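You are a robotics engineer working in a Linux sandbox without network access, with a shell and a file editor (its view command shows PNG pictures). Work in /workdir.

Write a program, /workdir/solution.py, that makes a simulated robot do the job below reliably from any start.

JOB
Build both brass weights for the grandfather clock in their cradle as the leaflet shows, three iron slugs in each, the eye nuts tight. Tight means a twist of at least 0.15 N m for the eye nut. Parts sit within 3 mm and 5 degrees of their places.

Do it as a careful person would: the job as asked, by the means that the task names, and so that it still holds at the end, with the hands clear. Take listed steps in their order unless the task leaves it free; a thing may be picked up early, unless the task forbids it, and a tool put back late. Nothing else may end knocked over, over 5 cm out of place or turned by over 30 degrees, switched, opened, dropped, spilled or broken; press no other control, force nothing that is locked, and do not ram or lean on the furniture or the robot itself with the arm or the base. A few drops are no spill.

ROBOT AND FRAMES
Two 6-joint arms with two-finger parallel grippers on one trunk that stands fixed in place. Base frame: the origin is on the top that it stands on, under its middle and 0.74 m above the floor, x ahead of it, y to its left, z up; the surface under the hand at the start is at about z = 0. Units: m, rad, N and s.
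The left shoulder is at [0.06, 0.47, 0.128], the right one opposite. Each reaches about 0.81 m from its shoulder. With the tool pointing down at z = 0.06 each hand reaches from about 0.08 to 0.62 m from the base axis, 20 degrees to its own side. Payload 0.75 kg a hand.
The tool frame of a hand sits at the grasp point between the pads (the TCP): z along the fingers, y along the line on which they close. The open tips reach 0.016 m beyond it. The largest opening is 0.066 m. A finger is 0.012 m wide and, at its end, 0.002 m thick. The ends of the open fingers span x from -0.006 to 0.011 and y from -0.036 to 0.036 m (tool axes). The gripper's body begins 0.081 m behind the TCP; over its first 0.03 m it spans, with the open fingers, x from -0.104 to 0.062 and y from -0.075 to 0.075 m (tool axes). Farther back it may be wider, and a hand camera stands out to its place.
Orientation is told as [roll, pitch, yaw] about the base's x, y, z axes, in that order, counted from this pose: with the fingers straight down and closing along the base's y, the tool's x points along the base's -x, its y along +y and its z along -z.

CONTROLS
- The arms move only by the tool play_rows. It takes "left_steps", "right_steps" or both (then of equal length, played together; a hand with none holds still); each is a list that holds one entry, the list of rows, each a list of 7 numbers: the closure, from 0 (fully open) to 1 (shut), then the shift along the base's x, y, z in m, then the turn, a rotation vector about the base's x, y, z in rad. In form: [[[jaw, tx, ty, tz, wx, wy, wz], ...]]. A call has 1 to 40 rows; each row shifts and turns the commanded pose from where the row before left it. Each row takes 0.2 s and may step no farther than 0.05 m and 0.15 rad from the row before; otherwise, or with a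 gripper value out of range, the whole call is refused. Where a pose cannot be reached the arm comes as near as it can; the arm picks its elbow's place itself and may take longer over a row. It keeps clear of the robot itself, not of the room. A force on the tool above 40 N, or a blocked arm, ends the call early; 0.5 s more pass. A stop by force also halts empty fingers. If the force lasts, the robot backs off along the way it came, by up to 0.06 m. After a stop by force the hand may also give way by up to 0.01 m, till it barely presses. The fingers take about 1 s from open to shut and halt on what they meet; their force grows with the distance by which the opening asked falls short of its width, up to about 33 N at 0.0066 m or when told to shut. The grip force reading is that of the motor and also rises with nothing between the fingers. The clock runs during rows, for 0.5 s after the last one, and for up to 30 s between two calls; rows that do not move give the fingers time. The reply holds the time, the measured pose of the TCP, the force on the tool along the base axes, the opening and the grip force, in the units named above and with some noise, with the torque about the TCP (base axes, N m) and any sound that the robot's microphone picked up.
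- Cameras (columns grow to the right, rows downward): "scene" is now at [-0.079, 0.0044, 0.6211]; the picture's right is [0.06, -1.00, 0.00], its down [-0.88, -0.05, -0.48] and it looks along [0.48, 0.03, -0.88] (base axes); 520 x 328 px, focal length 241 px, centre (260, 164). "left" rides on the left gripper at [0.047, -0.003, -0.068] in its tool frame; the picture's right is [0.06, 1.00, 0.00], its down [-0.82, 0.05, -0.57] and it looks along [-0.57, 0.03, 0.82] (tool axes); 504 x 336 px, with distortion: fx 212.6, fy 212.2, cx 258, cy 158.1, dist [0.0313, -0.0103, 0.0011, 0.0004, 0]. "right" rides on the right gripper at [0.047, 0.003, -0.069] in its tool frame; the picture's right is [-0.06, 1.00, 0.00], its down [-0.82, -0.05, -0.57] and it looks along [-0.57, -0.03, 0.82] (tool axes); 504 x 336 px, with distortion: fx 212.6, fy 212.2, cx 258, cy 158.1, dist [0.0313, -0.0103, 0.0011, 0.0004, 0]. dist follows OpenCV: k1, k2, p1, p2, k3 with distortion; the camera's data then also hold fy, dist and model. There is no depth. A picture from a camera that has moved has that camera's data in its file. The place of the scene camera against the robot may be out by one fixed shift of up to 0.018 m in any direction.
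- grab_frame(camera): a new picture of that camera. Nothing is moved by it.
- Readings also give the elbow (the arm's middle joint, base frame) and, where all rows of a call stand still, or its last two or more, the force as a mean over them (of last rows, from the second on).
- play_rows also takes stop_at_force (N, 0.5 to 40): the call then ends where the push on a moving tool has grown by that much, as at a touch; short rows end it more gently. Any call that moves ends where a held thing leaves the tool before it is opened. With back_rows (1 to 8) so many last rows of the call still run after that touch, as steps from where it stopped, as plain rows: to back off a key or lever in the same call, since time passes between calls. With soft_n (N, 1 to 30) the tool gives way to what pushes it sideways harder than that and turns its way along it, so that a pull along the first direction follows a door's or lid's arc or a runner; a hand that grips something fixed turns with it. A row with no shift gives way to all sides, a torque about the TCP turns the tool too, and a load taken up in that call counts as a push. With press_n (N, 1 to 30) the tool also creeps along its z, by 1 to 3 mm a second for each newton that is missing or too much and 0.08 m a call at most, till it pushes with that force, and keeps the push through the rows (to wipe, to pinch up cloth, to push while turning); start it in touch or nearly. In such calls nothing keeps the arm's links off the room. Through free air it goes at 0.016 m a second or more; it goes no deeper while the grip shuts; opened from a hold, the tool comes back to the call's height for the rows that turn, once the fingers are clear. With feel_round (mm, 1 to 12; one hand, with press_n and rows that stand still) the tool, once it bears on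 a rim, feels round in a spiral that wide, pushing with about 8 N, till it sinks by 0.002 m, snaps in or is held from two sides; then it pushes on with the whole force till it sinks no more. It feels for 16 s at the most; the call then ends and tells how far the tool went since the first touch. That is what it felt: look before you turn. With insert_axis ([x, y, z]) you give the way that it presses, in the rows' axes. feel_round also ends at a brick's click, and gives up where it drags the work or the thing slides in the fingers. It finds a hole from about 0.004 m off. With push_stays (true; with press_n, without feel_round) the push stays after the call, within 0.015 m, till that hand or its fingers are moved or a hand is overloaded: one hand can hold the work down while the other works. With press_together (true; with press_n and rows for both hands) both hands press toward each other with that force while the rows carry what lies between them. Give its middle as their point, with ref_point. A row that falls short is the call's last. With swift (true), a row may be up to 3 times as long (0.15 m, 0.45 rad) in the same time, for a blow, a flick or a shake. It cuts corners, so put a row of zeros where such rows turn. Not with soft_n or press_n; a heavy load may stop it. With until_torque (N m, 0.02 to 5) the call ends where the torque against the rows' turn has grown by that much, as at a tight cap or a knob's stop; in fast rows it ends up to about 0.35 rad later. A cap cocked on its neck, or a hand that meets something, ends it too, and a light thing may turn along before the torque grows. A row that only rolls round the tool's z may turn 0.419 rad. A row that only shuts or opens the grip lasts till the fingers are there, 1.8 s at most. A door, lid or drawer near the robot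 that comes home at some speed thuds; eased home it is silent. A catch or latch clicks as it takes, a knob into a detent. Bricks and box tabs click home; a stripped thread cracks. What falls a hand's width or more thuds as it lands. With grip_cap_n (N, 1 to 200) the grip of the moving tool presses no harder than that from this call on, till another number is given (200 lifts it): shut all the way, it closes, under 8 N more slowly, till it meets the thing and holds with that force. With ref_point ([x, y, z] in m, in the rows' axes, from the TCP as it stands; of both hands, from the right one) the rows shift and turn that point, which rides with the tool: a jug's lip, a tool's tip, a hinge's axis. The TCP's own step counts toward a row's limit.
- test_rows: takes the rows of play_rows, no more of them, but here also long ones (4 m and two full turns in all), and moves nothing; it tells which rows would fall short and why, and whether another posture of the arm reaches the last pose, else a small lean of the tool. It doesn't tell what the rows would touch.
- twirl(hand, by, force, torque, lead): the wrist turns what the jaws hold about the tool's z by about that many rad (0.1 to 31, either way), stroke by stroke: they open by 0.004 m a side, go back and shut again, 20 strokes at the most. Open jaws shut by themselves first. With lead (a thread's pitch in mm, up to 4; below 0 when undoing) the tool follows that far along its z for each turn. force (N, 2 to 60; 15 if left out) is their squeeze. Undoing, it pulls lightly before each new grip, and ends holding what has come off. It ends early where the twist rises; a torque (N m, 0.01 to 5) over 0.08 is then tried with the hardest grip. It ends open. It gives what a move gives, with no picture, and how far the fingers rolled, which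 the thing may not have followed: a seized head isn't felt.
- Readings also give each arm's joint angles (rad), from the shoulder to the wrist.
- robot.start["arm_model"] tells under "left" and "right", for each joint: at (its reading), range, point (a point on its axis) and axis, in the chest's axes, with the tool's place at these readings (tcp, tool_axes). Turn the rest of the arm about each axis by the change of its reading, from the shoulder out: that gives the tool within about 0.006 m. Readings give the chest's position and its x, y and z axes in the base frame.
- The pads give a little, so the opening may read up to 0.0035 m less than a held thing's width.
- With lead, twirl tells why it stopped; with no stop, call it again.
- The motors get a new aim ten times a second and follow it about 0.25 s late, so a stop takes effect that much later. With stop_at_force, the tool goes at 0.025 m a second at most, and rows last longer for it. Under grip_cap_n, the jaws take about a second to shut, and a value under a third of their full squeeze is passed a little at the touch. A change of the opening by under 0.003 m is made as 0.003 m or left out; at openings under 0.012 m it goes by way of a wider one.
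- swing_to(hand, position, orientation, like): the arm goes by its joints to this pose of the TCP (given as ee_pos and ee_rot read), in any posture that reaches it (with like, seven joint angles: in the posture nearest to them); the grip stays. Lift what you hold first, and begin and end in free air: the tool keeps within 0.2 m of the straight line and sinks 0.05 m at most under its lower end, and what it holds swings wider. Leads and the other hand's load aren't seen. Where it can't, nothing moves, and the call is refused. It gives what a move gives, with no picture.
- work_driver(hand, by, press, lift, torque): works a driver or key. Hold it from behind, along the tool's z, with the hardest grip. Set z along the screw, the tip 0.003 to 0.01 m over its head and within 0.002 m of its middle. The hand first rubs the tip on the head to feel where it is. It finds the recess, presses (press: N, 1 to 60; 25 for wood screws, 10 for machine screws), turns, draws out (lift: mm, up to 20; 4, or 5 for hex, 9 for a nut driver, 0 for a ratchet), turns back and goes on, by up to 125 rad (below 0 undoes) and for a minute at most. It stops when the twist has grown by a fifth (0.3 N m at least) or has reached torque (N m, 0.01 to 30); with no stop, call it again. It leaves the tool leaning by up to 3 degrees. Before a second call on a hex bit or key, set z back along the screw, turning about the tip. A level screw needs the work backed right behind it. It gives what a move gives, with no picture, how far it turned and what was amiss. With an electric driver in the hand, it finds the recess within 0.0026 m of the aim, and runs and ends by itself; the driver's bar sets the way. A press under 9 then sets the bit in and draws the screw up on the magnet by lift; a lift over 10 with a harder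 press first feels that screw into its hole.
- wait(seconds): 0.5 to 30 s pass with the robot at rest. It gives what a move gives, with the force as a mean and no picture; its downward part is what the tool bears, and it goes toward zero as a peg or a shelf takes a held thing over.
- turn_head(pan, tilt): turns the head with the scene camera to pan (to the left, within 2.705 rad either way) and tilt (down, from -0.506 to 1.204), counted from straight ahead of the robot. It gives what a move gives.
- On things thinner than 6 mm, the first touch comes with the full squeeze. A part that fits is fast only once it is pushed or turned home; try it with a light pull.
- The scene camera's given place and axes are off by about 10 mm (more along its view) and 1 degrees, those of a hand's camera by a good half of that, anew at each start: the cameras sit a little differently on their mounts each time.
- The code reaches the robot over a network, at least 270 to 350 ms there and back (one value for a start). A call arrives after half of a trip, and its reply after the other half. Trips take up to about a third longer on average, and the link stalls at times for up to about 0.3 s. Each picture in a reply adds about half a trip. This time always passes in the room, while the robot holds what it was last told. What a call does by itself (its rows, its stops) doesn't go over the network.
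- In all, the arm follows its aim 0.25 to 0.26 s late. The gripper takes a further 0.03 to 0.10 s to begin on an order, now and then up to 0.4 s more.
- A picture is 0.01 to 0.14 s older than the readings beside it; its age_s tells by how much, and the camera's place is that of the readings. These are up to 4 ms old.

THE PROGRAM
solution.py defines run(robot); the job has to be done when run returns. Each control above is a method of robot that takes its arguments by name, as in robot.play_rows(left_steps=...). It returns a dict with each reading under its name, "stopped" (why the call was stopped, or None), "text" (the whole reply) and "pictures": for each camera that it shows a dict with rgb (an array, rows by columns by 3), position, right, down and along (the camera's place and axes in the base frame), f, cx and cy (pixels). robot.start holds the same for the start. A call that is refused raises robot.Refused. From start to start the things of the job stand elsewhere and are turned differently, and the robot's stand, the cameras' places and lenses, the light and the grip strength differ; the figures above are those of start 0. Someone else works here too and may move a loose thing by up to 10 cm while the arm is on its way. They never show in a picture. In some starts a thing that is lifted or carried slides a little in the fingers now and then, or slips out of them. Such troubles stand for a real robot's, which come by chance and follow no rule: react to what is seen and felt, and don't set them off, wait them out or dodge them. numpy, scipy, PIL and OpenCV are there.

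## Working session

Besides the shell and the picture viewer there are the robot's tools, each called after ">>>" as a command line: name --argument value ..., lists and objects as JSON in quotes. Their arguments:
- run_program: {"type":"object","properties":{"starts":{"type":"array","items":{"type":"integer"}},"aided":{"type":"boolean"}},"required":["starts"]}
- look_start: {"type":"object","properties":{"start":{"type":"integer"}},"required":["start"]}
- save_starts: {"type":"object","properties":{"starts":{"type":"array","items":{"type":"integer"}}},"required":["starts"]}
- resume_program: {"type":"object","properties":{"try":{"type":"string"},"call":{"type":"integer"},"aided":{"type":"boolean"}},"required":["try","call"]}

Start 0 reads:
clock: 0.0
left_ee_pos: [0.31, 0.1707, 0.2569]
left_ee_rot: [0.016, 0.014, -0.004]
left_ft_force: [-0.2, -0.1, 0.0]
left_wrist_torque: [0.0, 0.04, -0.03]
left_opening: 0.066
left_gripper_force: 0.1
left_joint angles: [0.874, 0.126, 0.0, 1.316, 0.002, 1.721, 0.871]
left_elbow: [0.1221, 0.3961, 0.418]
right_ee_pos: [0.3355, -0.1052, 0.2138]
right_ee_rot: [-0.015, 0.011, 0.007]
right_ft_force: [0.2, -0.2, 0.8]
right_wrist_torque: [-0.02, -0.03, -0.01]
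right_opening: 0.066
right_gripper_force: 0.1
right_joint angles: [0.923, 0.361, 0.0, 1.122, 0.0, 1.677, 0.916]
right_elbow: [0.158, -0.3409, 0.3881]
chest position: [-0.0001, 0.0001, 0.1281]
chest axes: [[1.0, 0.0004, 0.0], [-0.0004, 1.0, 0.0], [0.0, 0.0, 1.0]]
head pan, tilt: [0.054, 1.07]
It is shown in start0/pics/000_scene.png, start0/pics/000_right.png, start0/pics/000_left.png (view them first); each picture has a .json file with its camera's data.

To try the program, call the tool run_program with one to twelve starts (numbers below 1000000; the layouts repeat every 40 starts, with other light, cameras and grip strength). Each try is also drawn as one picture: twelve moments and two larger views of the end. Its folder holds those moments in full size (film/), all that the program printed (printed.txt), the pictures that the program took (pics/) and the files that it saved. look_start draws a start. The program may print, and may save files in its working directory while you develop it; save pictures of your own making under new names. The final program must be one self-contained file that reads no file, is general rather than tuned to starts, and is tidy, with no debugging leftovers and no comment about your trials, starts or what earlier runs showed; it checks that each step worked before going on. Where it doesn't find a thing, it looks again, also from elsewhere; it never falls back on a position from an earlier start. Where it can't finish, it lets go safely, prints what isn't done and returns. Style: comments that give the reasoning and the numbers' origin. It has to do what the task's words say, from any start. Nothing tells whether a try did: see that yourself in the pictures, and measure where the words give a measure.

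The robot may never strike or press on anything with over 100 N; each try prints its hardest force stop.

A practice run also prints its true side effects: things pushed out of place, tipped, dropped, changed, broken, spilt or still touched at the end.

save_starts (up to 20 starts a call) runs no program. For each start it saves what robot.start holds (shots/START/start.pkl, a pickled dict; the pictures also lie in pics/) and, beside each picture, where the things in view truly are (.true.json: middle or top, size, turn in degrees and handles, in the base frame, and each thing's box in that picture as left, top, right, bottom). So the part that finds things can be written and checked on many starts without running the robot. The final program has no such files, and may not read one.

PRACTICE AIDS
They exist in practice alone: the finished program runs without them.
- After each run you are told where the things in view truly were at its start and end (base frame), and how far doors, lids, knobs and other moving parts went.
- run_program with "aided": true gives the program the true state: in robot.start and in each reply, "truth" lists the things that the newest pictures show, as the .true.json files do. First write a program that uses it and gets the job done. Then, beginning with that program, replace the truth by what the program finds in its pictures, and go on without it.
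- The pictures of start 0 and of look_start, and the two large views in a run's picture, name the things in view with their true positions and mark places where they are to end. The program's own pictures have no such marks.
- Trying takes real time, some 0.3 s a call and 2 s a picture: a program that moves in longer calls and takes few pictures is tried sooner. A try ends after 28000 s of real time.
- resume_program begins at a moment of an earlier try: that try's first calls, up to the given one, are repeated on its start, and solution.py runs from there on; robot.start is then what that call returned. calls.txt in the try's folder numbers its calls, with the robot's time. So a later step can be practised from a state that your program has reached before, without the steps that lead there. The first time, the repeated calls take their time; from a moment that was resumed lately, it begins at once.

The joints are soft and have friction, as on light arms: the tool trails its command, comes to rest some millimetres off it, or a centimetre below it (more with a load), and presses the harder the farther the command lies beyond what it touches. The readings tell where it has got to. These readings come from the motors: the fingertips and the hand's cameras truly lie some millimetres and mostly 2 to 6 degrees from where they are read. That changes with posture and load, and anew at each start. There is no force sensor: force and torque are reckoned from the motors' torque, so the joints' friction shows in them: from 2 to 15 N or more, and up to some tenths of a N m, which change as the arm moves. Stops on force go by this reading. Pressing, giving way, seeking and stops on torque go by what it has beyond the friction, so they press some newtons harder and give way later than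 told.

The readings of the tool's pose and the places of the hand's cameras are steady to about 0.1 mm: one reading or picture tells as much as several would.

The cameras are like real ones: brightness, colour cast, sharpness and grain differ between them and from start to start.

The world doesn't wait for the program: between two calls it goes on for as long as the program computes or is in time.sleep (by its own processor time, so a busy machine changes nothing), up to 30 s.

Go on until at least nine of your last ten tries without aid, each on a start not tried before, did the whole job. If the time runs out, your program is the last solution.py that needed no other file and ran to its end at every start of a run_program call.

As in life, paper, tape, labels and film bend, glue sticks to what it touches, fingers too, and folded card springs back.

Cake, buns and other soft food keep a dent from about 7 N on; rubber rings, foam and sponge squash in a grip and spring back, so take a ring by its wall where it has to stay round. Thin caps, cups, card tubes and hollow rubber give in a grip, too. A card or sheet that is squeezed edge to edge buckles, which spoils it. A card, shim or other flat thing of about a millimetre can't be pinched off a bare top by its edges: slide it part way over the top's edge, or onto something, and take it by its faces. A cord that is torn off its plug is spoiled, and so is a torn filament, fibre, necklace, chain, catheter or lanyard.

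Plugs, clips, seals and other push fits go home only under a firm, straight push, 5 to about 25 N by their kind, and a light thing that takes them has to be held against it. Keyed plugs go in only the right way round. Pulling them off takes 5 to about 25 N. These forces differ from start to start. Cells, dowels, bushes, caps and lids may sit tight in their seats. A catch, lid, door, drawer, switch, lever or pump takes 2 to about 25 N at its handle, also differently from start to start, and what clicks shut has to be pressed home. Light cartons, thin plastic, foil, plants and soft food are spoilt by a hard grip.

```bash
cd /workdir; ls -laR . | head -50; cat start0/pics/*.json; nproc; free -g; python3 -c "import cv2, numpy, scipy; print(cv2.__version__, numpy.__version__, scipy.__version__)"
```

```text
.:
total 16
drwxr-xr-x  4 agent agent 4096 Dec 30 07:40 .
drwxr-xr-x 22 root  root  4096 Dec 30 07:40 ..
drwxr-xr-x  2 agent agent 4096 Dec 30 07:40 pics
drwxr-xr-x  3 agent agent 4096 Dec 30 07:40 start0

./pics:
total 8
drwxr-xr-x 2 agent agent 4096 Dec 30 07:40 .
drwxr-xr-x 4 agent agent 4096 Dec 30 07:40 ..

./start0:
total 12
drwxr-xr-x 3 agent agent 4096 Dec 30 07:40 .
drwxr-xr-x 4 agent agent 4096 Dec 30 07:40 ..
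drwxr-xr-x 2 agent agent 4096 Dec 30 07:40 pics

./start0/pics:
total 792
drwxr-xr-x 2 agent agent   4096 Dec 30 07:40 .
drwxr-xr-x 3 agent agent   4096 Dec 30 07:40 ..
-rw-r--r-- 1 agent agent    275 Jan  1  1970 000_left.json
-rw-r--r-- 1 agent agent 237283 Jan  1  1970 000_left.png
-rw-r--r-- 1 agent agent    279 Jan  1  1970 000_right.json
-rw-r--r-- 1 agent agent 256805 Jan  1  1970 000_right.png
-rw-r--r-- 1 agent agent    198 Jan  1  1970 000_scene.json
-rw-r--r-- 1 agent agent 294361 Jan  1  1970 000_scene.png
{"position": [0.264, 0.1669, 0.3262], "right": [-0.0572, 0.9983, 0.0169], "down": [0.8255, 0.0377, 0.5632], "along": [0.5615, 0.0462, -0.8262], "f": 212.6, "cx": 258.0, "cy": 158.1, "fy": 212.2, "dist": [0.0313, -0.0103, 0.0011, 0.0004, 0], "model": "radial", "age_s": 0.055}{"position": [0.2895, -0.1026, 0.2819], "right": [0.0517, 0.9985, -0.0164], "down": [0.8237, -0.0333, 0.5661], "along": [0.5647, -0.0427, -0.8242], "f": 212.6, "cx": 258.0, "cy": 158.1, "fy": 212.2, "dist": [0.0313, -0.0103, 0.0011, 0.0004, 0], "model": "radial", "age_s": 0.036}{"position": [-0.079, 0.0044, 0.6211], "right": [0.0552, -0.9985, 0.0], "down": [-0.8755, -0.0484, -0.4808], "along": [0.4801, 0.0266, -0.8768], "f": 241.0, "cx": 260.0, "cy": 164.0, "age_s": 0.056}2
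               total        used        free      shared  buff/cache   available
Mem:               3           0           3           0           0           3
Swap:              0           0           0
4.12.0 2.3.5 1.16.1
```

View /workdir/start0/pics/000_scene.png

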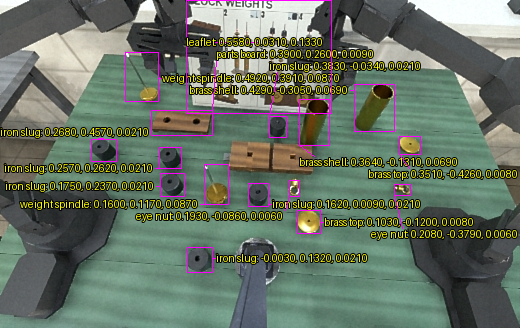

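View /workdir/start0/pics/000_right.png

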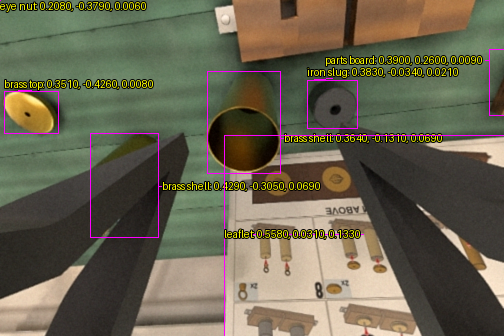

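View /workdir/start0/pics/000_left.png

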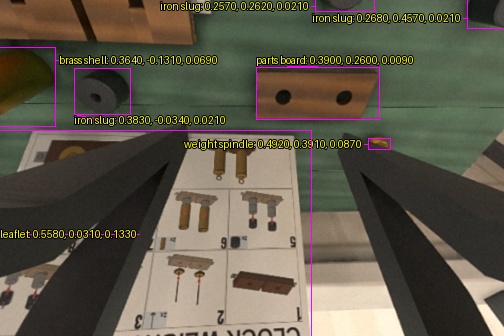

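>>> save_starts --starts '[0,1,2,3,4,5,6,7,8,9,10,11,12,13,14,15,16,17,18,19]'

```text
shots/0: start.pkl, pics/000_scene.true.json, pics/000_right.true.json, pics/000_left.true.json
shots/1: start.pkl, pics/000_scene.true.json, pics/000_right.true.json, pics/000_left.true.json
shots/2: start.pkl, pics/000_scene.true.json, pics/000_right.true.json, pics/000_left.true.json
shots/3: start.pkl, pics/000_scene.true.json, pics/000_right.true.json, pics/000_left.true.json
shots/4: start.pkl, pics/000_scene.true.json, pics/000_right.true.json, pics/000_left.true.json
shots/5: start.pkl, pics/000_scene.true.json, pics/000_right.true.json, pics/000_left.true.json
shots/6: start.pkl, pics/000_scene.true.json, pics/000_right.true.json, pics/000_left.true.json
shots/7: start.pkl, pics/000_scene.true.json, pics/000_right.true.json, pics/000_left.true.json
shots/8: start.pkl, pics/000_scene.true.json, pics/000_right.true.json, pics/000_left.true.json
shots/9: start.pkl, pics/000_scene.true.json, pics/000_right.true.json, pics/000_left.true.json
shots/10: start.pkl, pics/000_scene.true.json, pics/000_right.true.json, pics/000_left.true.json
shots/11: start.pkl, pics/000_scene.true.json, pics/000_right.true.json, pics/000_left.true.json
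shots/12: start.pkl, pics/000_scene.true.json, pics/000_right.true.json, pics/000_left.true.json
shots/13: start.pkl, pics/000_scene.true.json, pics/000_right.true.json, pics/000_left.true.json
shots/14: start.pkl, pics/000_scene.true.json, pics/000_right.true.json, pics/000_left.true.json
shots/15: start.pkl, pics/000_scene.true.json, pics/000_right.true.json, pics/000_left.true.json
shots/16: start.pkl, pics/000_scene.true.json, pics/000_right.true.json, pics/000_left.true.json
shots/17: start.pkl, pics/000_scene.true.json, pics/000_right.true.json, pics/000_left.true.json
shots/18: start.pkl, pics/000_scene.true.json, pics/000_right.true.json, pics/000_left.true.json
shots/19: start.pkl, pics/000_scene.true.json, pics/000_right.true.json, pics/000_left.true.json
```

>>> look_start --start 1

```text
clock: 0.0
left_ee_pos: [0.3156, 0.1587, 0.2386]
left_ee_rot: [0.016, 0.014, -0.005]
left_ft_force: [0.6, -0.2, 0.1]
left_wrist_torque: [-0.02, -0.03, 0.02]
left_opening: 0.0661
left_gripper_force: 0.1
left_joint angles: [0.883, 0.164, 0.0, 1.325, 0.002, 1.674, 0.878]
left_elbow: [0.128, 0.387, 0.4138]
right_ee_pos: [0.3319, -0.1178, 0.2587]
right_ee_rot: [-0.016, 0.01, 0.007]
right_ft_force: [-0.2, 0.1, 1.0]
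right_wrist_torque: [0.01, 0.0, 0.01]
right_opening: 0.0661
right_gripper_force: 0.0
right_joint angles: [0.915, 0.34, 0.0, 1.004, 0.0, 1.819, 0.906]
right_elbow: [0.156, -0.3461, 0.391]
chest position: [-0.0, 0.0001, 0.128]
chest axes: [[1.0, 0.0004, 0.0], [-0.0004, 1.0, 0.0], [0.0, 0.0, 1.0]]
pictures: runs/002_start1/pics/000_scene.png, runs/002_start1/pics/000_right.png, runs/002_start1/pics/000_left.png
```

```bash
cd /workdir; cat shots/0/pics/000_scene.true.json; echo; python3 -c "
import pickle
d=pickle.load(open('shots/0/start.pkl','rb'))
for k,v in d.items():
    if k=='pictures':
        for c,p in v.items(): print(c,{a:(b if a!='rgb' else b.shape) for a,b in p.items()})
    else: print(k, repr(v))
"; ls shots/0/pics runs/*/*
```

```text
{"time_s": 0.0, "things": [{"name": "weight spindle", "centre": [0.492, 0.391, 0.087], "size": [0.057, 0.057, 0.175], "yaw": 69.0, "tilt": 0, "foot_top_z": [0.0, 0.175], "box": [125, 52, 158, 101]}, {"name": "iron slug", "centre": [0.175, 0.237, 0.021], "size": [0.049, 0.049, 0.042], "yaw": 1.0, "tilt": 0, "foot_top_z": [0.0, 0.042], "box": [160, 173, 184, 196]}, {"name": "iron slug", "centre": [0.268, 0.457, 0.021], "size": [0.049, 0.049, 0.042], "yaw": -2.0, "tilt": 0, "foot_top_z": [0.0, 0.042], "box": [91, 139, 116, 161]}, {"name": "iron slug", "centre": [0.162, 0.009, 0.021], "size": [0.049, 0.049, 0.042], "yaw": 44.0, "tilt": 0, "foot_top_z": [0.0, 0.042], "box": [248, 183, 268, 206]}, {"name": "brass shell", "centre": [0.364, -0.131, 0.069], "size": [0.056, 0.056, 0.138], "yaw": -153.0, "tilt": 0, "foot_top_z": [0.0, 0.138], "box": [299, 99, 329, 145]}, {"name": "brass top", "centre": [0.351, -0.426, 0.008], "size": [0.057, 0.057, 0.015], "yaw": -176.0, "tilt": 0, "foot_top_z": [0.0, 0.015], "box": [399, 136, 420, 154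]}, {"name": "weight spindle", "centre": [0.16, 0.117, 0.087], "size": [0.057, 0.057, 0.175], "yaw": -7.0, "tilt": 0, "foot_top_z": [0.0, 0.175], "box": [204, 164, 228, 204]}, {"name": "iron slug", "centre": [-0.003, 0.132, 0.021], "size": [0.049, 0.049, 0.042], "yaw": -162.0, "tilt": 0, "foot_top_z": [0.0, 0.042], "box": [187, 247, 212, 272]}, {"name": "iron slug", "centre": [0.257, 0.262, 0.021], "size": [0.049, 0.049, 0.042], "yaw": -21.0, "tilt": 0, "foot_top_z": [0.0, 0.042], "box": [159, 147, 181, 168]}, {"name": "iron slug", "centre": [0.383, -0.034, 0.021], "size": [0.049, 0.049, 0.042], "yaw": -165.0, "tilt": 0, "foot_top_z": [0.0, 0.042], "box": [269, 116, 286, 137]}, {"name": "brass shell", "centre": [0.429, -0.305, 0.069], "size": [0.056, 0.056, 0.138], "yaw": -112.0, "tilt": 0, "foot_top_z": [0.0, 0.138], "box": [354, 84, 394, 131]}, {"name": "brass top", "centre": [0.103, -0.12, 0.008], "size": [0.057, 0.057, 0.015], "yaw": 139.0, "tilt": 0, "foot_top_z": [0.0, 0.015], "box": [297, 210, 320, 233]}, {"name": "eye nut", "centre": [0.208, -0.379, 0.006], "size": [0.029, 0.021, 0.042], "yaw": -3.0, "tilt": 103, "foot_top_z": [-0.008, 0.021], "box": [394, 184, 410, 195]}, {"name": "eye nut", "centre": [0.193, -0.086, 0.006], "size": [0.029, 0.021, 0.042], "yaw": -95.0, "tilt": 103, "foot_top_z": [-0.008, 0.021], "box": [289, 180, 299, 196]}, {"name": "parts board", "centre": [0.39, 0.26, 0.009], "size": [0.17, 0.072, 0.018], "yaw": -90.0, "tilt": 0, "foot_top_z": [0.0, 0.018], "box": [151, 110, 212, 135]}, {"name": "leaflet", "centre": [0.558, 0.031, 0.133], "size": [0.42, 0.193, 0.265], "yaw": -91.0, "tilt": 0, "foot_top_z": [0.0, 0.265], "box": [186, 0, 331, 113]}]}
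stopped None
text 'clock: 0.0\nleft_ee_pos: [0.31, 0.1707, 0.2569]\nleft_ee_rot: [0.016, 0.014, -0.004]\nleft_ft_force: [-0.2, -0.1, 0.0]\nleft_wrist_torque: [0.0, 0.04, -0.03]\nleft_opening: 0.066\nleft_gripper_force: 0.1\nleft_joint angles: [0.874, 0.126, 0.0, 1.316, 0.002, 1.721, 0.871]\nleft_elbow: [0.1221, 0.3961, 0.418]\nright_ee_pos: [0.3355, -0.1052, 0.2138]\nright_ee_rot: [-0.015, 0.011, 0.007]\nright_ft_force: [0.2, -0.2, 0.8]\nright_wrist_torque: [-0.02, -0.03, -0.01]\nright_opening: 0.066\nright_gripper_force: 0.1\nright_joint angles: [0.923, 0.361, 0.0, 1.122, 0.0, 1.677, 0.916]\nright_elbow: [0.158, -0.3409, 0.3881]\nchest position: [-0.0001, 0.0001, 0.1281]\nchest axes: [[1.0, 0.0004, 0.0], [-0.0004, 1.0, 0.0], [0.0, 0.0, 1.0]]\nhead pan, tilt: [0.054, 1.07]'
clock 0.0
left_ee_pos [0.31, 0.1707, 0.2569]
left_ee_rot [0.016, 0.014, -0.004]
left_ft_force [-0.2, -0.1, 0.0]
left_wrist_torque [0.0, 0.04, -0.03]
left_opening 0.066
left_gripper_force 0.1
left_joint angles [0.874, 0.126, 0.0, 1.316, 0.002, 1.721, 0.871]
left_elbow [0.1221, 0.3961, 0.418]
right_ee_pos [0.3355, -0.1052, 0.2138]
right_ee_rot [-0.015, 0.011, 0.007]
right_ft_force [0.2, -0.2, 0.8]
right_wrist_torque [-0.02, -0.03, -0.01]
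right_opening 0.066
right_gripper_force 0.1
right_joint angles [0.923, 0.361, 0.0, 1.122, 0.0, 1.677, 0.916]
right_elbow [0.158, -0.3409, 0.3881]
chest position [-0.0001, 0.0001, 0.1281]
chest axes [[1.0, 0.0004, 0.0], [-0.0004, 1.0, 0.0], [0.0, 0.0, 1.0]]
head pan, tilt [0.054, 1.07]
scene {'position': array([-0.079 ,  0.0044,  0.6211]), 'right': array([ 0.0552, -0.9985,  0.    ]), 'down': array([-0.8755, -0.0484, -0.4808]), 'along': array([ 0.4801,  0.0266, -0.8768]), 'f': 241.0, 'cx': 260.0, 'cy': 164.0, 'age_s': 0.056, 'rgb': (328, 520, 3)}
right {'position': array([ 0.2895, -0.1026,  0.2819]), 'right': array([ 0.0517,  0.9985, -0.0164]), 'down': array([ 0.8237, -0.0333,  0.5661]), 'along': array([ 0.5647, -0.0427, -0.8242]), 'f': 212.6, 'cx': 258.0, 'cy': 158.1, 'fy': 212.2, 'dist': array([ 0.0313, -0.0103,  0.0011,  0.0004,  0.    ]), 'model': 'radial', 'age_s': 0.036, 'rgb': (336, 504, 3)}
left {'position': array([0.264 , 0.1669, 0.3262]), 'right': array([-0.0572,  0.9983,  0.0169]), 'down': array([0.8255, 0.0377, 0.5632]), 'along': array([ 0.5615,  0.0462, -0.8262]), 'f': 212.6, 'cx': 258.0, 'cy': 158.1, 'fy': 212.2, 'dist': array([ 0.0313, -0.0103,  0.0011,  0.0004,  0.    ]), 'model': 'radial', 'age_s': 0.055, 'rgb': (336, 504, 3)}
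arm_model {'left': {'at': [0.87476, 0.12601, 0.0, 1.31633, 0.0014, 1.72124, 0.87057], 'range': [[-3.05433, 3.05433], [-1.81514, 1.22173], [0.0, 0.0], [0.03491, 3.10669], [-3.05433, 3.05433], [-1.8326, 2.19911], [-3.05433, 3.05433]], 'point': [[0.06, 0.47, -0.048], [0.06, 0.47, 0.0], [0.06, 0.47, 0.0], [0.1221, 0.3957, 0.2902], [0.2492, 0.2435, 0.3158], [0.3128, 0.1674, 0.3286], [0.3112, 0.1691, 0.2239]], 'axis': [[0.0, 0.0, -1.0], [0.7674, 0.6412, 0.0], [0.0, 0.0, 0.0], [0.7674, 0.6412, 0.0], [-0.6359, 0.7611, -0.128], [0.7675, 0.6411, -0.0015], [0.0153, -0.016, 0.9998]], 'slides': [False, False, False, False, False, False, False], 'tcp': [0.3099, 0.1706, 0.1289], 'tool_axes': [[-0.9999, 0.0035, 0.0145], [0.0037, 0.9999, 0.0159], [-0.0145, 0.016, -0.9998]]}, 'right': {'at': [0.9238, 0.36163, 0.0, 1.1226, -0.00035, 1.67691, 0.91577], 'range': [[-3.05433, 3.05433], [-1.81514, 1.22173], [0.0, 0.0], [0.03491, 3.10669], [-3.05433, 3.05433], [-1.8326, 2.19911], [-3.05433, 3.05433]], 'point': [[0.06, -0.47, -0.048], [0.06, -0.47, 0.0], [0.06, -0.47, 0.0], [0.1575, -0.3409, 0.2596], [0.2776, -0.1819, 0.2769], [0.3377, -0.1024, 0.2855], [0.3365, -0.104, 0.1808]], 'axis': [[0.0, 0.0, 1.0], [-0.7979, 0.6028, 0.0], [0.0, 0.0, 0.0], [-0.7979, 0.6028, 0.0], [0.6005, 0.7949, 0.0866], [-0.7979, 0.6028, -0.0003], [-0.0115, -0.0158, -0.9998]], 'slides': [False, False, False, False, False, False, False], 'tcp': [0.3355, -0.1055, 0.0858], 'tool_axes': [[-0.9999, -0.0071, 0.0108], [-0.0073, 0.9999, -0.0157], [-0.0107, -0.0158, -0.9998]]}}
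runs/002_start1/pics:
000_left.json
000_left.png
000_right.json
000_right.png
000_scene.json
000_scene.png

shots/0/pics:
000_left.json
000_left.png
000_left.true.json
000_right.json
000_right.png
000_right.true.json
000_scene.json
000_scene.png
000_scene.true.json
```

View /workdir/runs/002_start1/pics/000_scene.png

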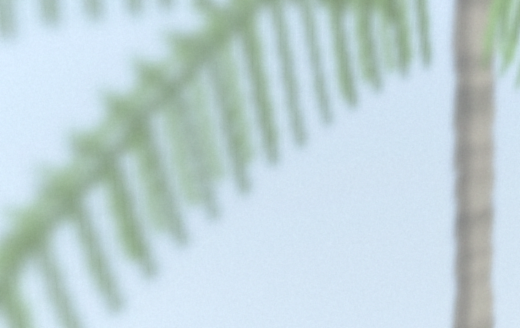

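```bash
cd /workdir; cat runs/002_start1/pics/000_scene.json; echo; python3 -c "
import pickle, numpy as np
from PIL import Image
ims=[]
for s in range(20):
    d=pickle.load(open(f'shots/{s}/start.pkl','rb'))
    p=d['pictures']['scene']
    print(s, d.get('head pan, tilt'), p['position'], p['along'], p['f'], p['rgb'].shape, list(d['pictures']))
    ims.append(p['rgb'])
rows=[np.hstack(ims[i*4:i*4+4]) for i in range(5)]
Image.fromarray(np.vstack(rows)).save('pics/all_scene_0_19.png')
"
```

```text
{"position": [-2.927, -6.6891, 1.5836], "right": [0.9035, -0.4286, 0.0], "down": [-0.0819, -0.1727, -0.9816], "along": [0.4207, 0.8868, -0.1912], "f": 450.6, "cx": 260.0, "cy": 164.0, "age_s": 0.089}
0 [0.054, 1.07] [-0.079   0.0044  0.6211] [ 0.4801  0.0266 -0.8768] 241.0 (328, 520, 3) ['scene', 'right', 'left']
1 None [-2.927  -6.6891  1.5836] [ 0.4207  0.8868 -0.1912] 450.6 (328, 520, 3) ['scene', 'right', 'left']
2 [0.192, 0.967] [-0.0711  0.0172  0.6299] [ 0.5577  0.108  -0.823 ] 210.1 (328, 520, 3) ['scene', 'right', 'left']
3 None [-2.6367  4.9511  1.5732] [-0.0138 -0.9743 -0.225 ] 172.1 (328, 520, 3) ['scene', 'right', 'left']
4 [0.035, 0.803] [-0.0566  0.0036  0.6457] [ 0.6938  0.0242 -0.7197] 212.2 (328, 520, 3) ['scene', 'right', 'left']
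5 [-0.072, 1.049] [-0.0773 -0.006   0.6227] [ 0.4967 -0.0351 -0.8672] 196.4 (328, 520, 3) ['scene', 'right', 'left']
6 [-0.138, 1.012] [-0.0744 -0.0119  0.6259] [ 0.5252 -0.0723 -0.8479] 236.7 (328, 520, 3) ['scene', 'right', 'left']
7 [-0.188, 0.958] [-0.0704 -0.0172  0.6307] [ 0.5648 -0.1076 -0.8182] 264.9 (328, 520, 3) ['scene', 'right', 'left']
8 [0.063, 0.993] [-0.0721  0.0056  0.6275] [ 0.5443  0.0347 -0.8382] 248.9 (328, 520, 3) ['scene', 'right', 'left']
9 [-0.052, 1.056] [-0.0778 -0.0044  0.6221] [ 0.4912 -0.0258 -0.8707] 268.2 (328, 520, 3) ['scene', 'right', 'left']
10 [-0.079, 1.045] [-0.0769 -0.0066  0.6231] [ 0.5003 -0.0398 -0.8649] 263.4 (328, 520, 3) ['scene', 'right', 'left']
11 [0.016, 0.949] [-0.068   0.0014  0.6315] [ 0.5822  0.0087 -0.813 ] 209.5 (328, 520, 3) ['scene', 'right', 'left']
12 [0.157, 0.97] [-0.071   0.0141  0.6295] [ 0.5575  0.0885 -0.8254] 238.2 (328, 520, 3) ['scene', 'right', 'left']
13 [-0.031, 0.997] [-0.0721 -0.0028  0.6272] [ 0.543  -0.0169 -0.8396] 264.3 (328, 520, 3) ['scene', 'right', 'left']
14 [0.126, 1.014] [-0.0745  0.0108  0.6257] [ 0.5239  0.0659 -0.8493] 229.0 (328, 520, 3) ['scene', 'right', 'left']
15 [0.073, 0.911] [-0.065   0.0069  0.6351] [ 0.6115  0.0447 -0.79  ] 256.2 (328, 520, 3) ['scene', 'right', 'left']
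16 [0.257, 1.028] [-0.0778  0.0215  0.6245] [ 0.4996  0.1307 -0.8564] 247.8 (328, 520, 3) ['scene', 'right', 'left']
17 [-0.307, 1.122] [-0.0877 -0.0229  0.6169] [ 0.4135 -0.1311 -0.901 ] 269.0 (328, 520, 3) ['scene', 'right', 'left']
18 [0.01, 0.965] [-0.0693  0.0009  0.6301] [ 0.5698  0.0056 -0.8218] 244.4 (328, 520, 3) ['scene', 'right', 'left']
19 [0.218, 1.026] [-0.0768  0.0184  0.6248] [ 0.5065  0.112  -0.855 ] 200.3 (328, 520, 3) ['scene', 'right', 'left']
```

View /workdir/pics/all_scene_0_19.png

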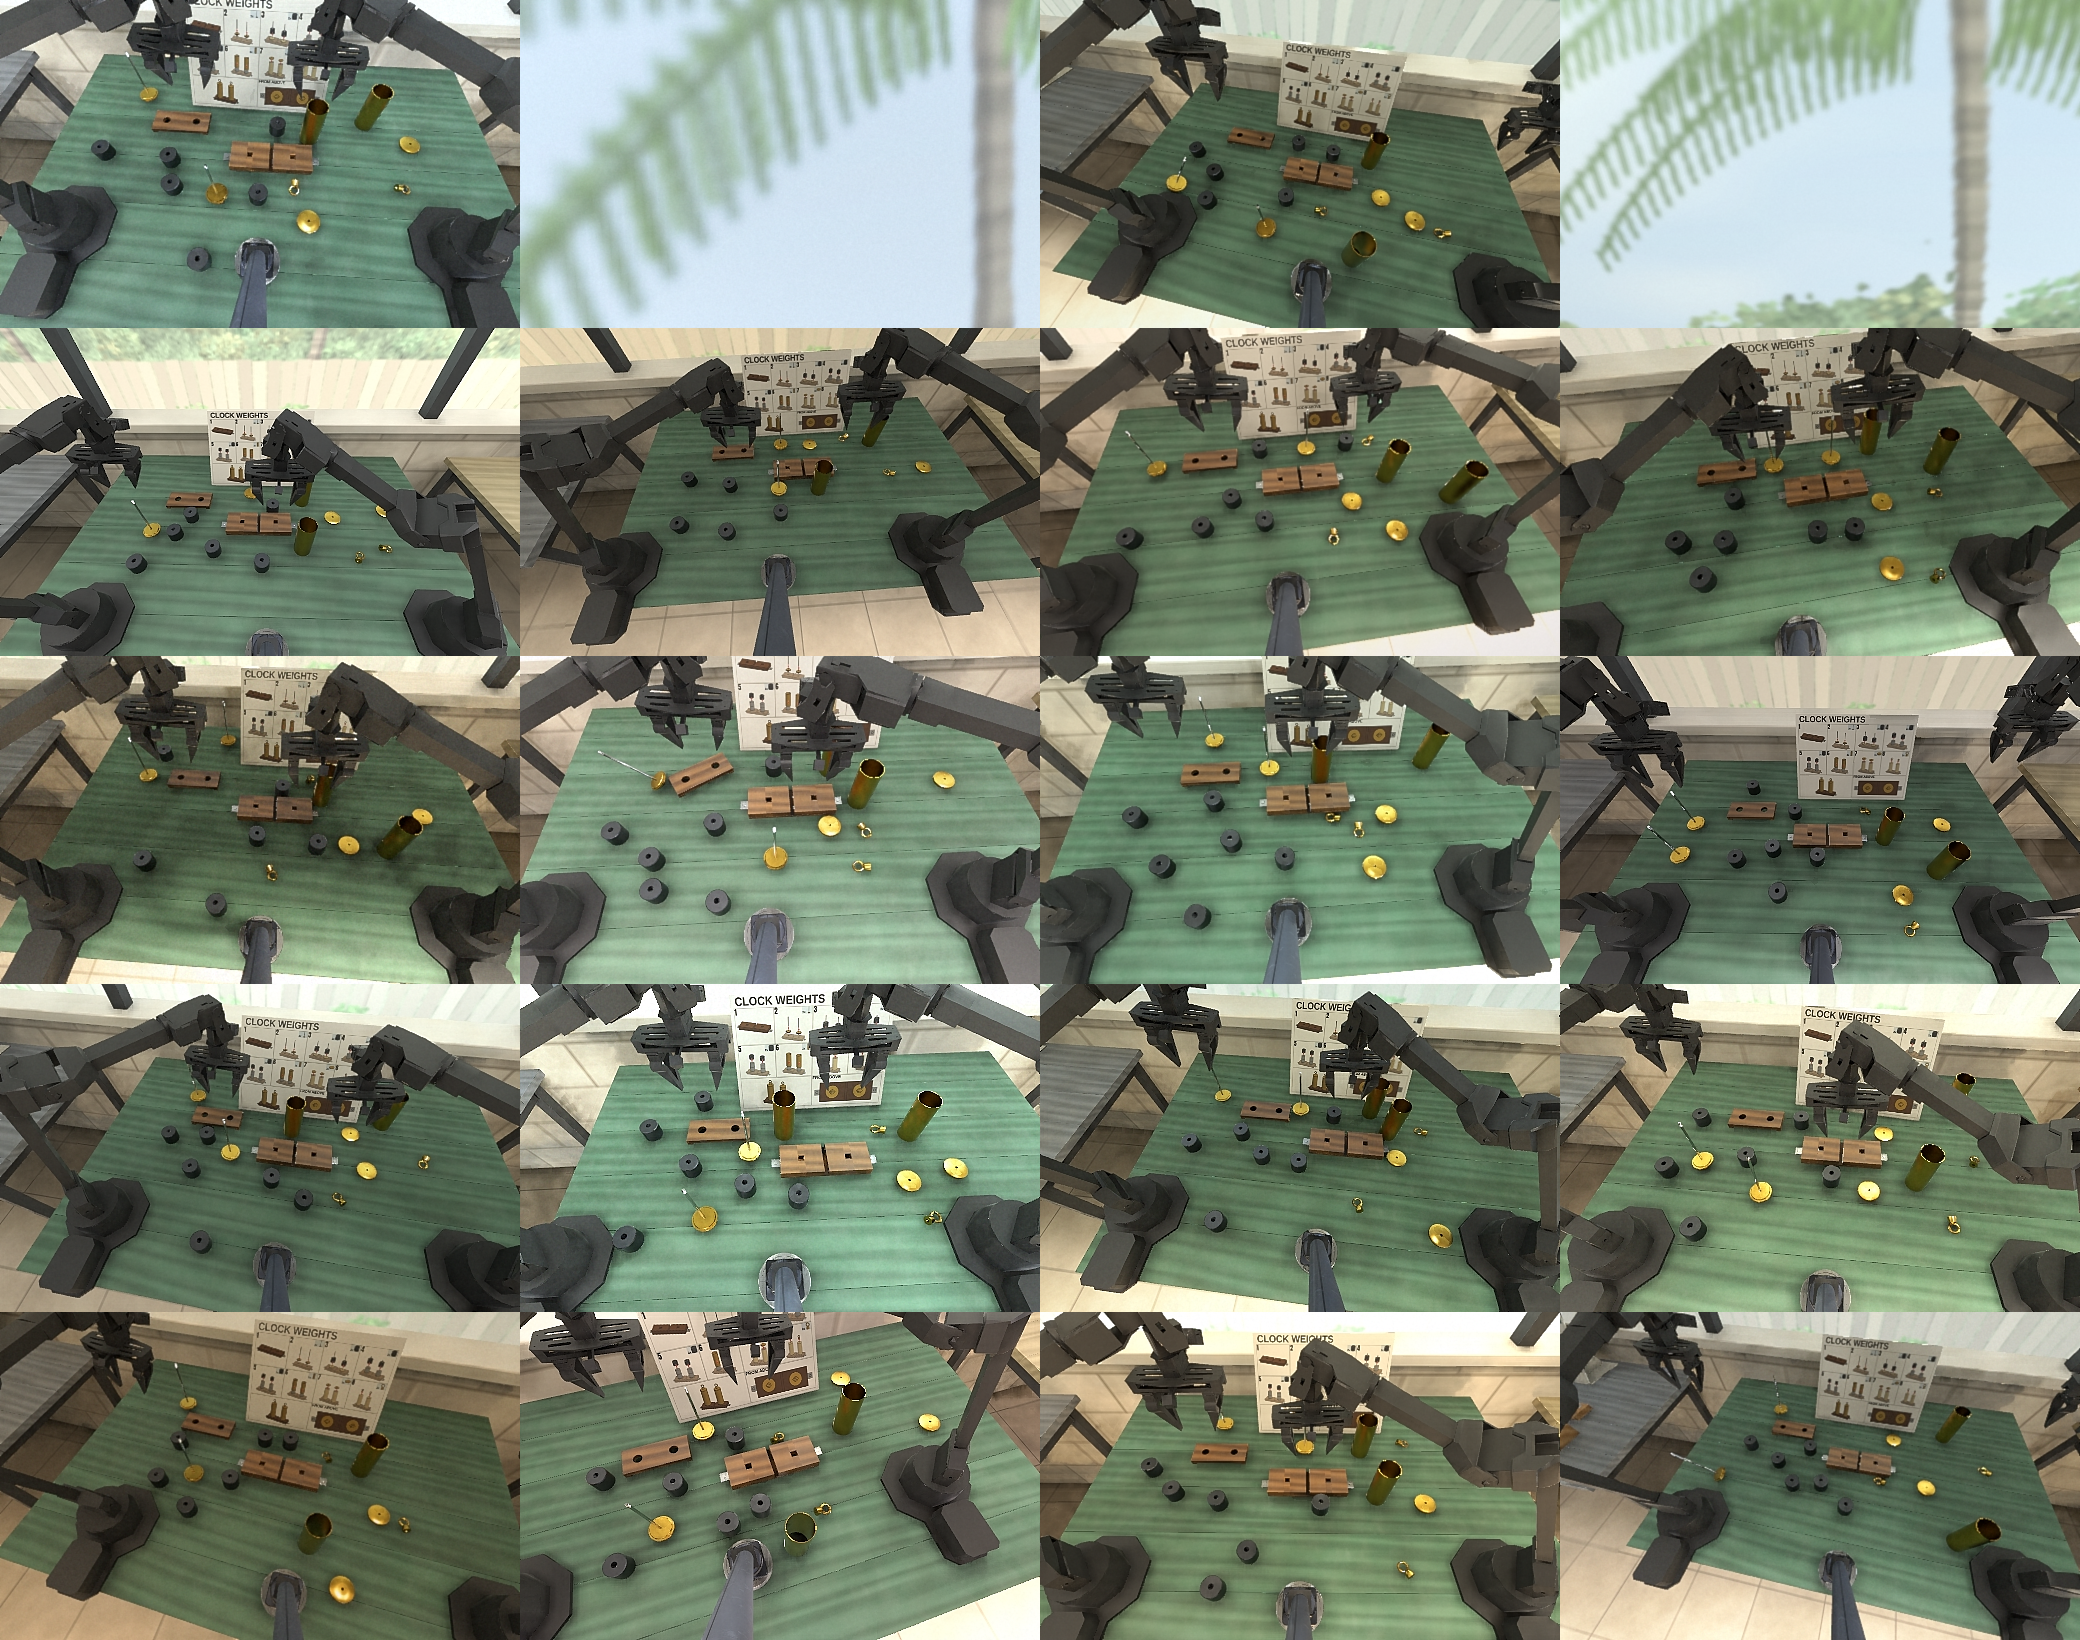

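>>> save_starts --starts '[20,21,22,23,24,25,26,27,28,29,30,31,32,33,34,35,36,37,38,39]'

```text
shots/20: start.pkl, pics/000_scene.true.json, pics/000_right.true.json, pics/000_left.true.json
shots/21: start.pkl, pics/000_scene.true.json, pics/000_right.true.json, pics/000_left.true.json
shots/22: start.pkl, pics/000_scene.true.json, pics/000_right.true.json, pics/000_left.true.json
shots/23: start.pkl, pics/000_scene.true.json, pics/000_right.true.json, pics/000_left.true.json
shots/24: start.pkl, pics/000_scene.true.json, pics/000_right.true.json, pics/000_left.true.json
shots/25: start.pkl, pics/000_scene.true.json, pics/000_right.true.json, pics/000_left.true.json
shots/26: start.pkl, pics/000_scene.true.json, pics/000_right.true.json, pics/000_left.true.json
shots/27: start.pkl, pics/000_scene.true.json, pics/000_right.true.json, pics/000_left.true.json
shots/28: start.pkl, pics/000_scene.true.json, pics/000_right.true.json, pics/000_left.true.json
shots/29: start.pkl, pics/000_scene.true.json, pics/000_right.true.json, pics/000_left.true.json
shots/30: start.pkl, pics/000_scene.true.json, pics/000_right.true.json, pics/000_left.true.json
shots/31: start.pkl, pics/000_scene.true.json, pics/000_right.true.json, pics/000_left.true.json
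shots/32: start.pkl, pics/000_scene.true.json, pics/000_right.true.json, pics/000_left.true.json
shots/33: start.pkl, pics/000_scene.true.json, pics/000_right.true.json, pics/000_left.true.json
shots/34: start.pkl, pics/000_scene.true.json, pics/000_right.true.json, pics/000_left.true.json
shots/35: start.pkl, pics/000_scene.true.json, pics/000_right.true.json, pics/000_left.true.json
shots/36: start.pkl, pics/000_scene.true.json, pics/000_right.true.json, pics/000_left.true.json
shots/37: start.pkl, pics/000_scene.true.json, pics/000_right.true.json, pics/000_left.true.json
shots/38: start.pkl, pics/000_scene.true.json, pics/000_right.true.json, pics/000_left.true.json
shots/39: start.pkl, pics/000_scene.true.json, pics/000_right.true.json, pics/000_left.true.json
```

```bash
cd /workdir; python3 -c "
import pickle, numpy as np
from PIL import Image
ims=[]
for s in range(20,40):
    d=pickle.load(open(f'shots/{s}/start.pkl','rb'))
    p=d['pictures']['scene']
    print(s, d.get('head pan, tilt'), p['position'], p['along'], p['f'], p['rgb'].shape, list(d['pictures']))
    ims.append(p['rgb'])
rows=[np.hstack(ims[i*4:i*4+4]) for i in range(5)]
Image.fromarray(np.vstack(rows)).save('pics/all_scene_20_39.png')
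"
```

```text
20 [0.215, 1.025] [-0.0766  0.0181  0.6249] [ 0.5078  0.1106 -0.8543] 240.0 (328, 520, 3) ['scene', 'right', 'left']
21 [0.211, 1.065] [-0.0803  0.0171  0.6214] [ 0.4733  0.1015 -0.875 ] 201.1 (328, 520, 3) ['scene', 'right', 'left']
22 [0.084, 0.901] [-0.0643  0.0079  0.636 ] [ 0.6188  0.052  -0.7838] 207.2 (328, 520, 3) ['scene', 'right', 'left']
23 [-0.122, 0.874] [-0.0626 -0.012   0.6385] [ 0.6364 -0.0786 -0.7673] 195.1 (328, 520, 3) ['scene', 'right', 'left']
24 [0.03, 0.895] [-0.0636  0.0028  0.6365] [ 0.6249  0.018  -0.7805] 241.8 (328, 520, 3) ['scene', 'right', 'left']
25 [-0.038, 0.853] [-0.0603 -0.0037  0.6407] [ 0.6574 -0.0249 -0.7532] 216.1 (328, 520, 3) ['scene', 'right', 'left']
26 [0.051, 0.962] [-0.0693  0.0046  0.6303] [ 0.571   0.0291 -0.8204] 256.3 (328, 520, 3) ['scene', 'right', 'left']
27 [0.099, 0.932] [-0.067   0.0093  0.6331] [ 0.5929  0.0596 -0.8031] 225.9 (328, 520, 3) ['scene', 'right', 'left']
28 None [-2.7953 -6.5167  1.5924] [ 0.4168  0.8874 -0.197 ] 450.6 (328, 520, 3) ['scene', 'right', 'left']
29 [0.003, 1.079] [-7.980e-02  3.000e-04  6.203e-01] [ 0.4722  0.0019 -0.8815] 259.9 (328, 520, 3) ['scene', 'right', 'left']
30 [0.246, 0.953] [-0.0711  0.0224  0.6312] [ 0.5621  0.1413 -0.8149] 214.4 (328, 520, 3) ['scene', 'right', 'left']
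31 [0.26, 0.972] [-0.0729  0.0231  0.6294] [ 0.545   0.145  -0.8258] 268.4 (328, 520, 3) ['scene', 'right', 'left']
32 [0.023, 0.976] [-0.0703  0.002   0.6292] [ 0.561   0.0126 -0.8277] 212.2 (328, 520, 3) ['scene', 'right', 'left']
33 None [-4.6776 -6.9762  1.5905] [ 0.5728  0.8029 -0.1651] 450.6 (328, 520, 3) ['scene', 'right', 'left']
34 [-0.072, 0.922] [-0.0659 -0.0066  0.6341] [ 0.6033 -0.0427 -0.7964] 265.5 (328, 520, 3) ['scene', 'right', 'left']
35 [0.272, 1.037] [-0.079   0.0226  0.6237] [ 0.4896  0.1372 -0.8611] 212.8 (328, 520, 3) ['scene', 'right', 'left']
36 None [-2.5354  4.7864  1.5943] [-0.0225 -0.9756 -0.2182] 186.0 (328, 520, 3) ['scene', 'right', 'left']
37 [0.101, 0.906] [-0.0648  0.0095  0.6355] [ 0.614   0.0621 -0.7868] 239.2 (328, 520, 3) ['scene', 'right', 'left']
38 [-0.068, 0.96] [-0.0691 -0.0061  0.6305] [ 0.5723 -0.0386 -0.8192] 194.0 (328, 520, 3) ['scene', 'right', 'left']
39 [0.005, 0.958] [-6.870e-02  4.000e-04  6.306e-01] [ 0.5748  0.0025 -0.8183] 210.0 (328, 520, 3) ['scene', 'right', 'left']
```

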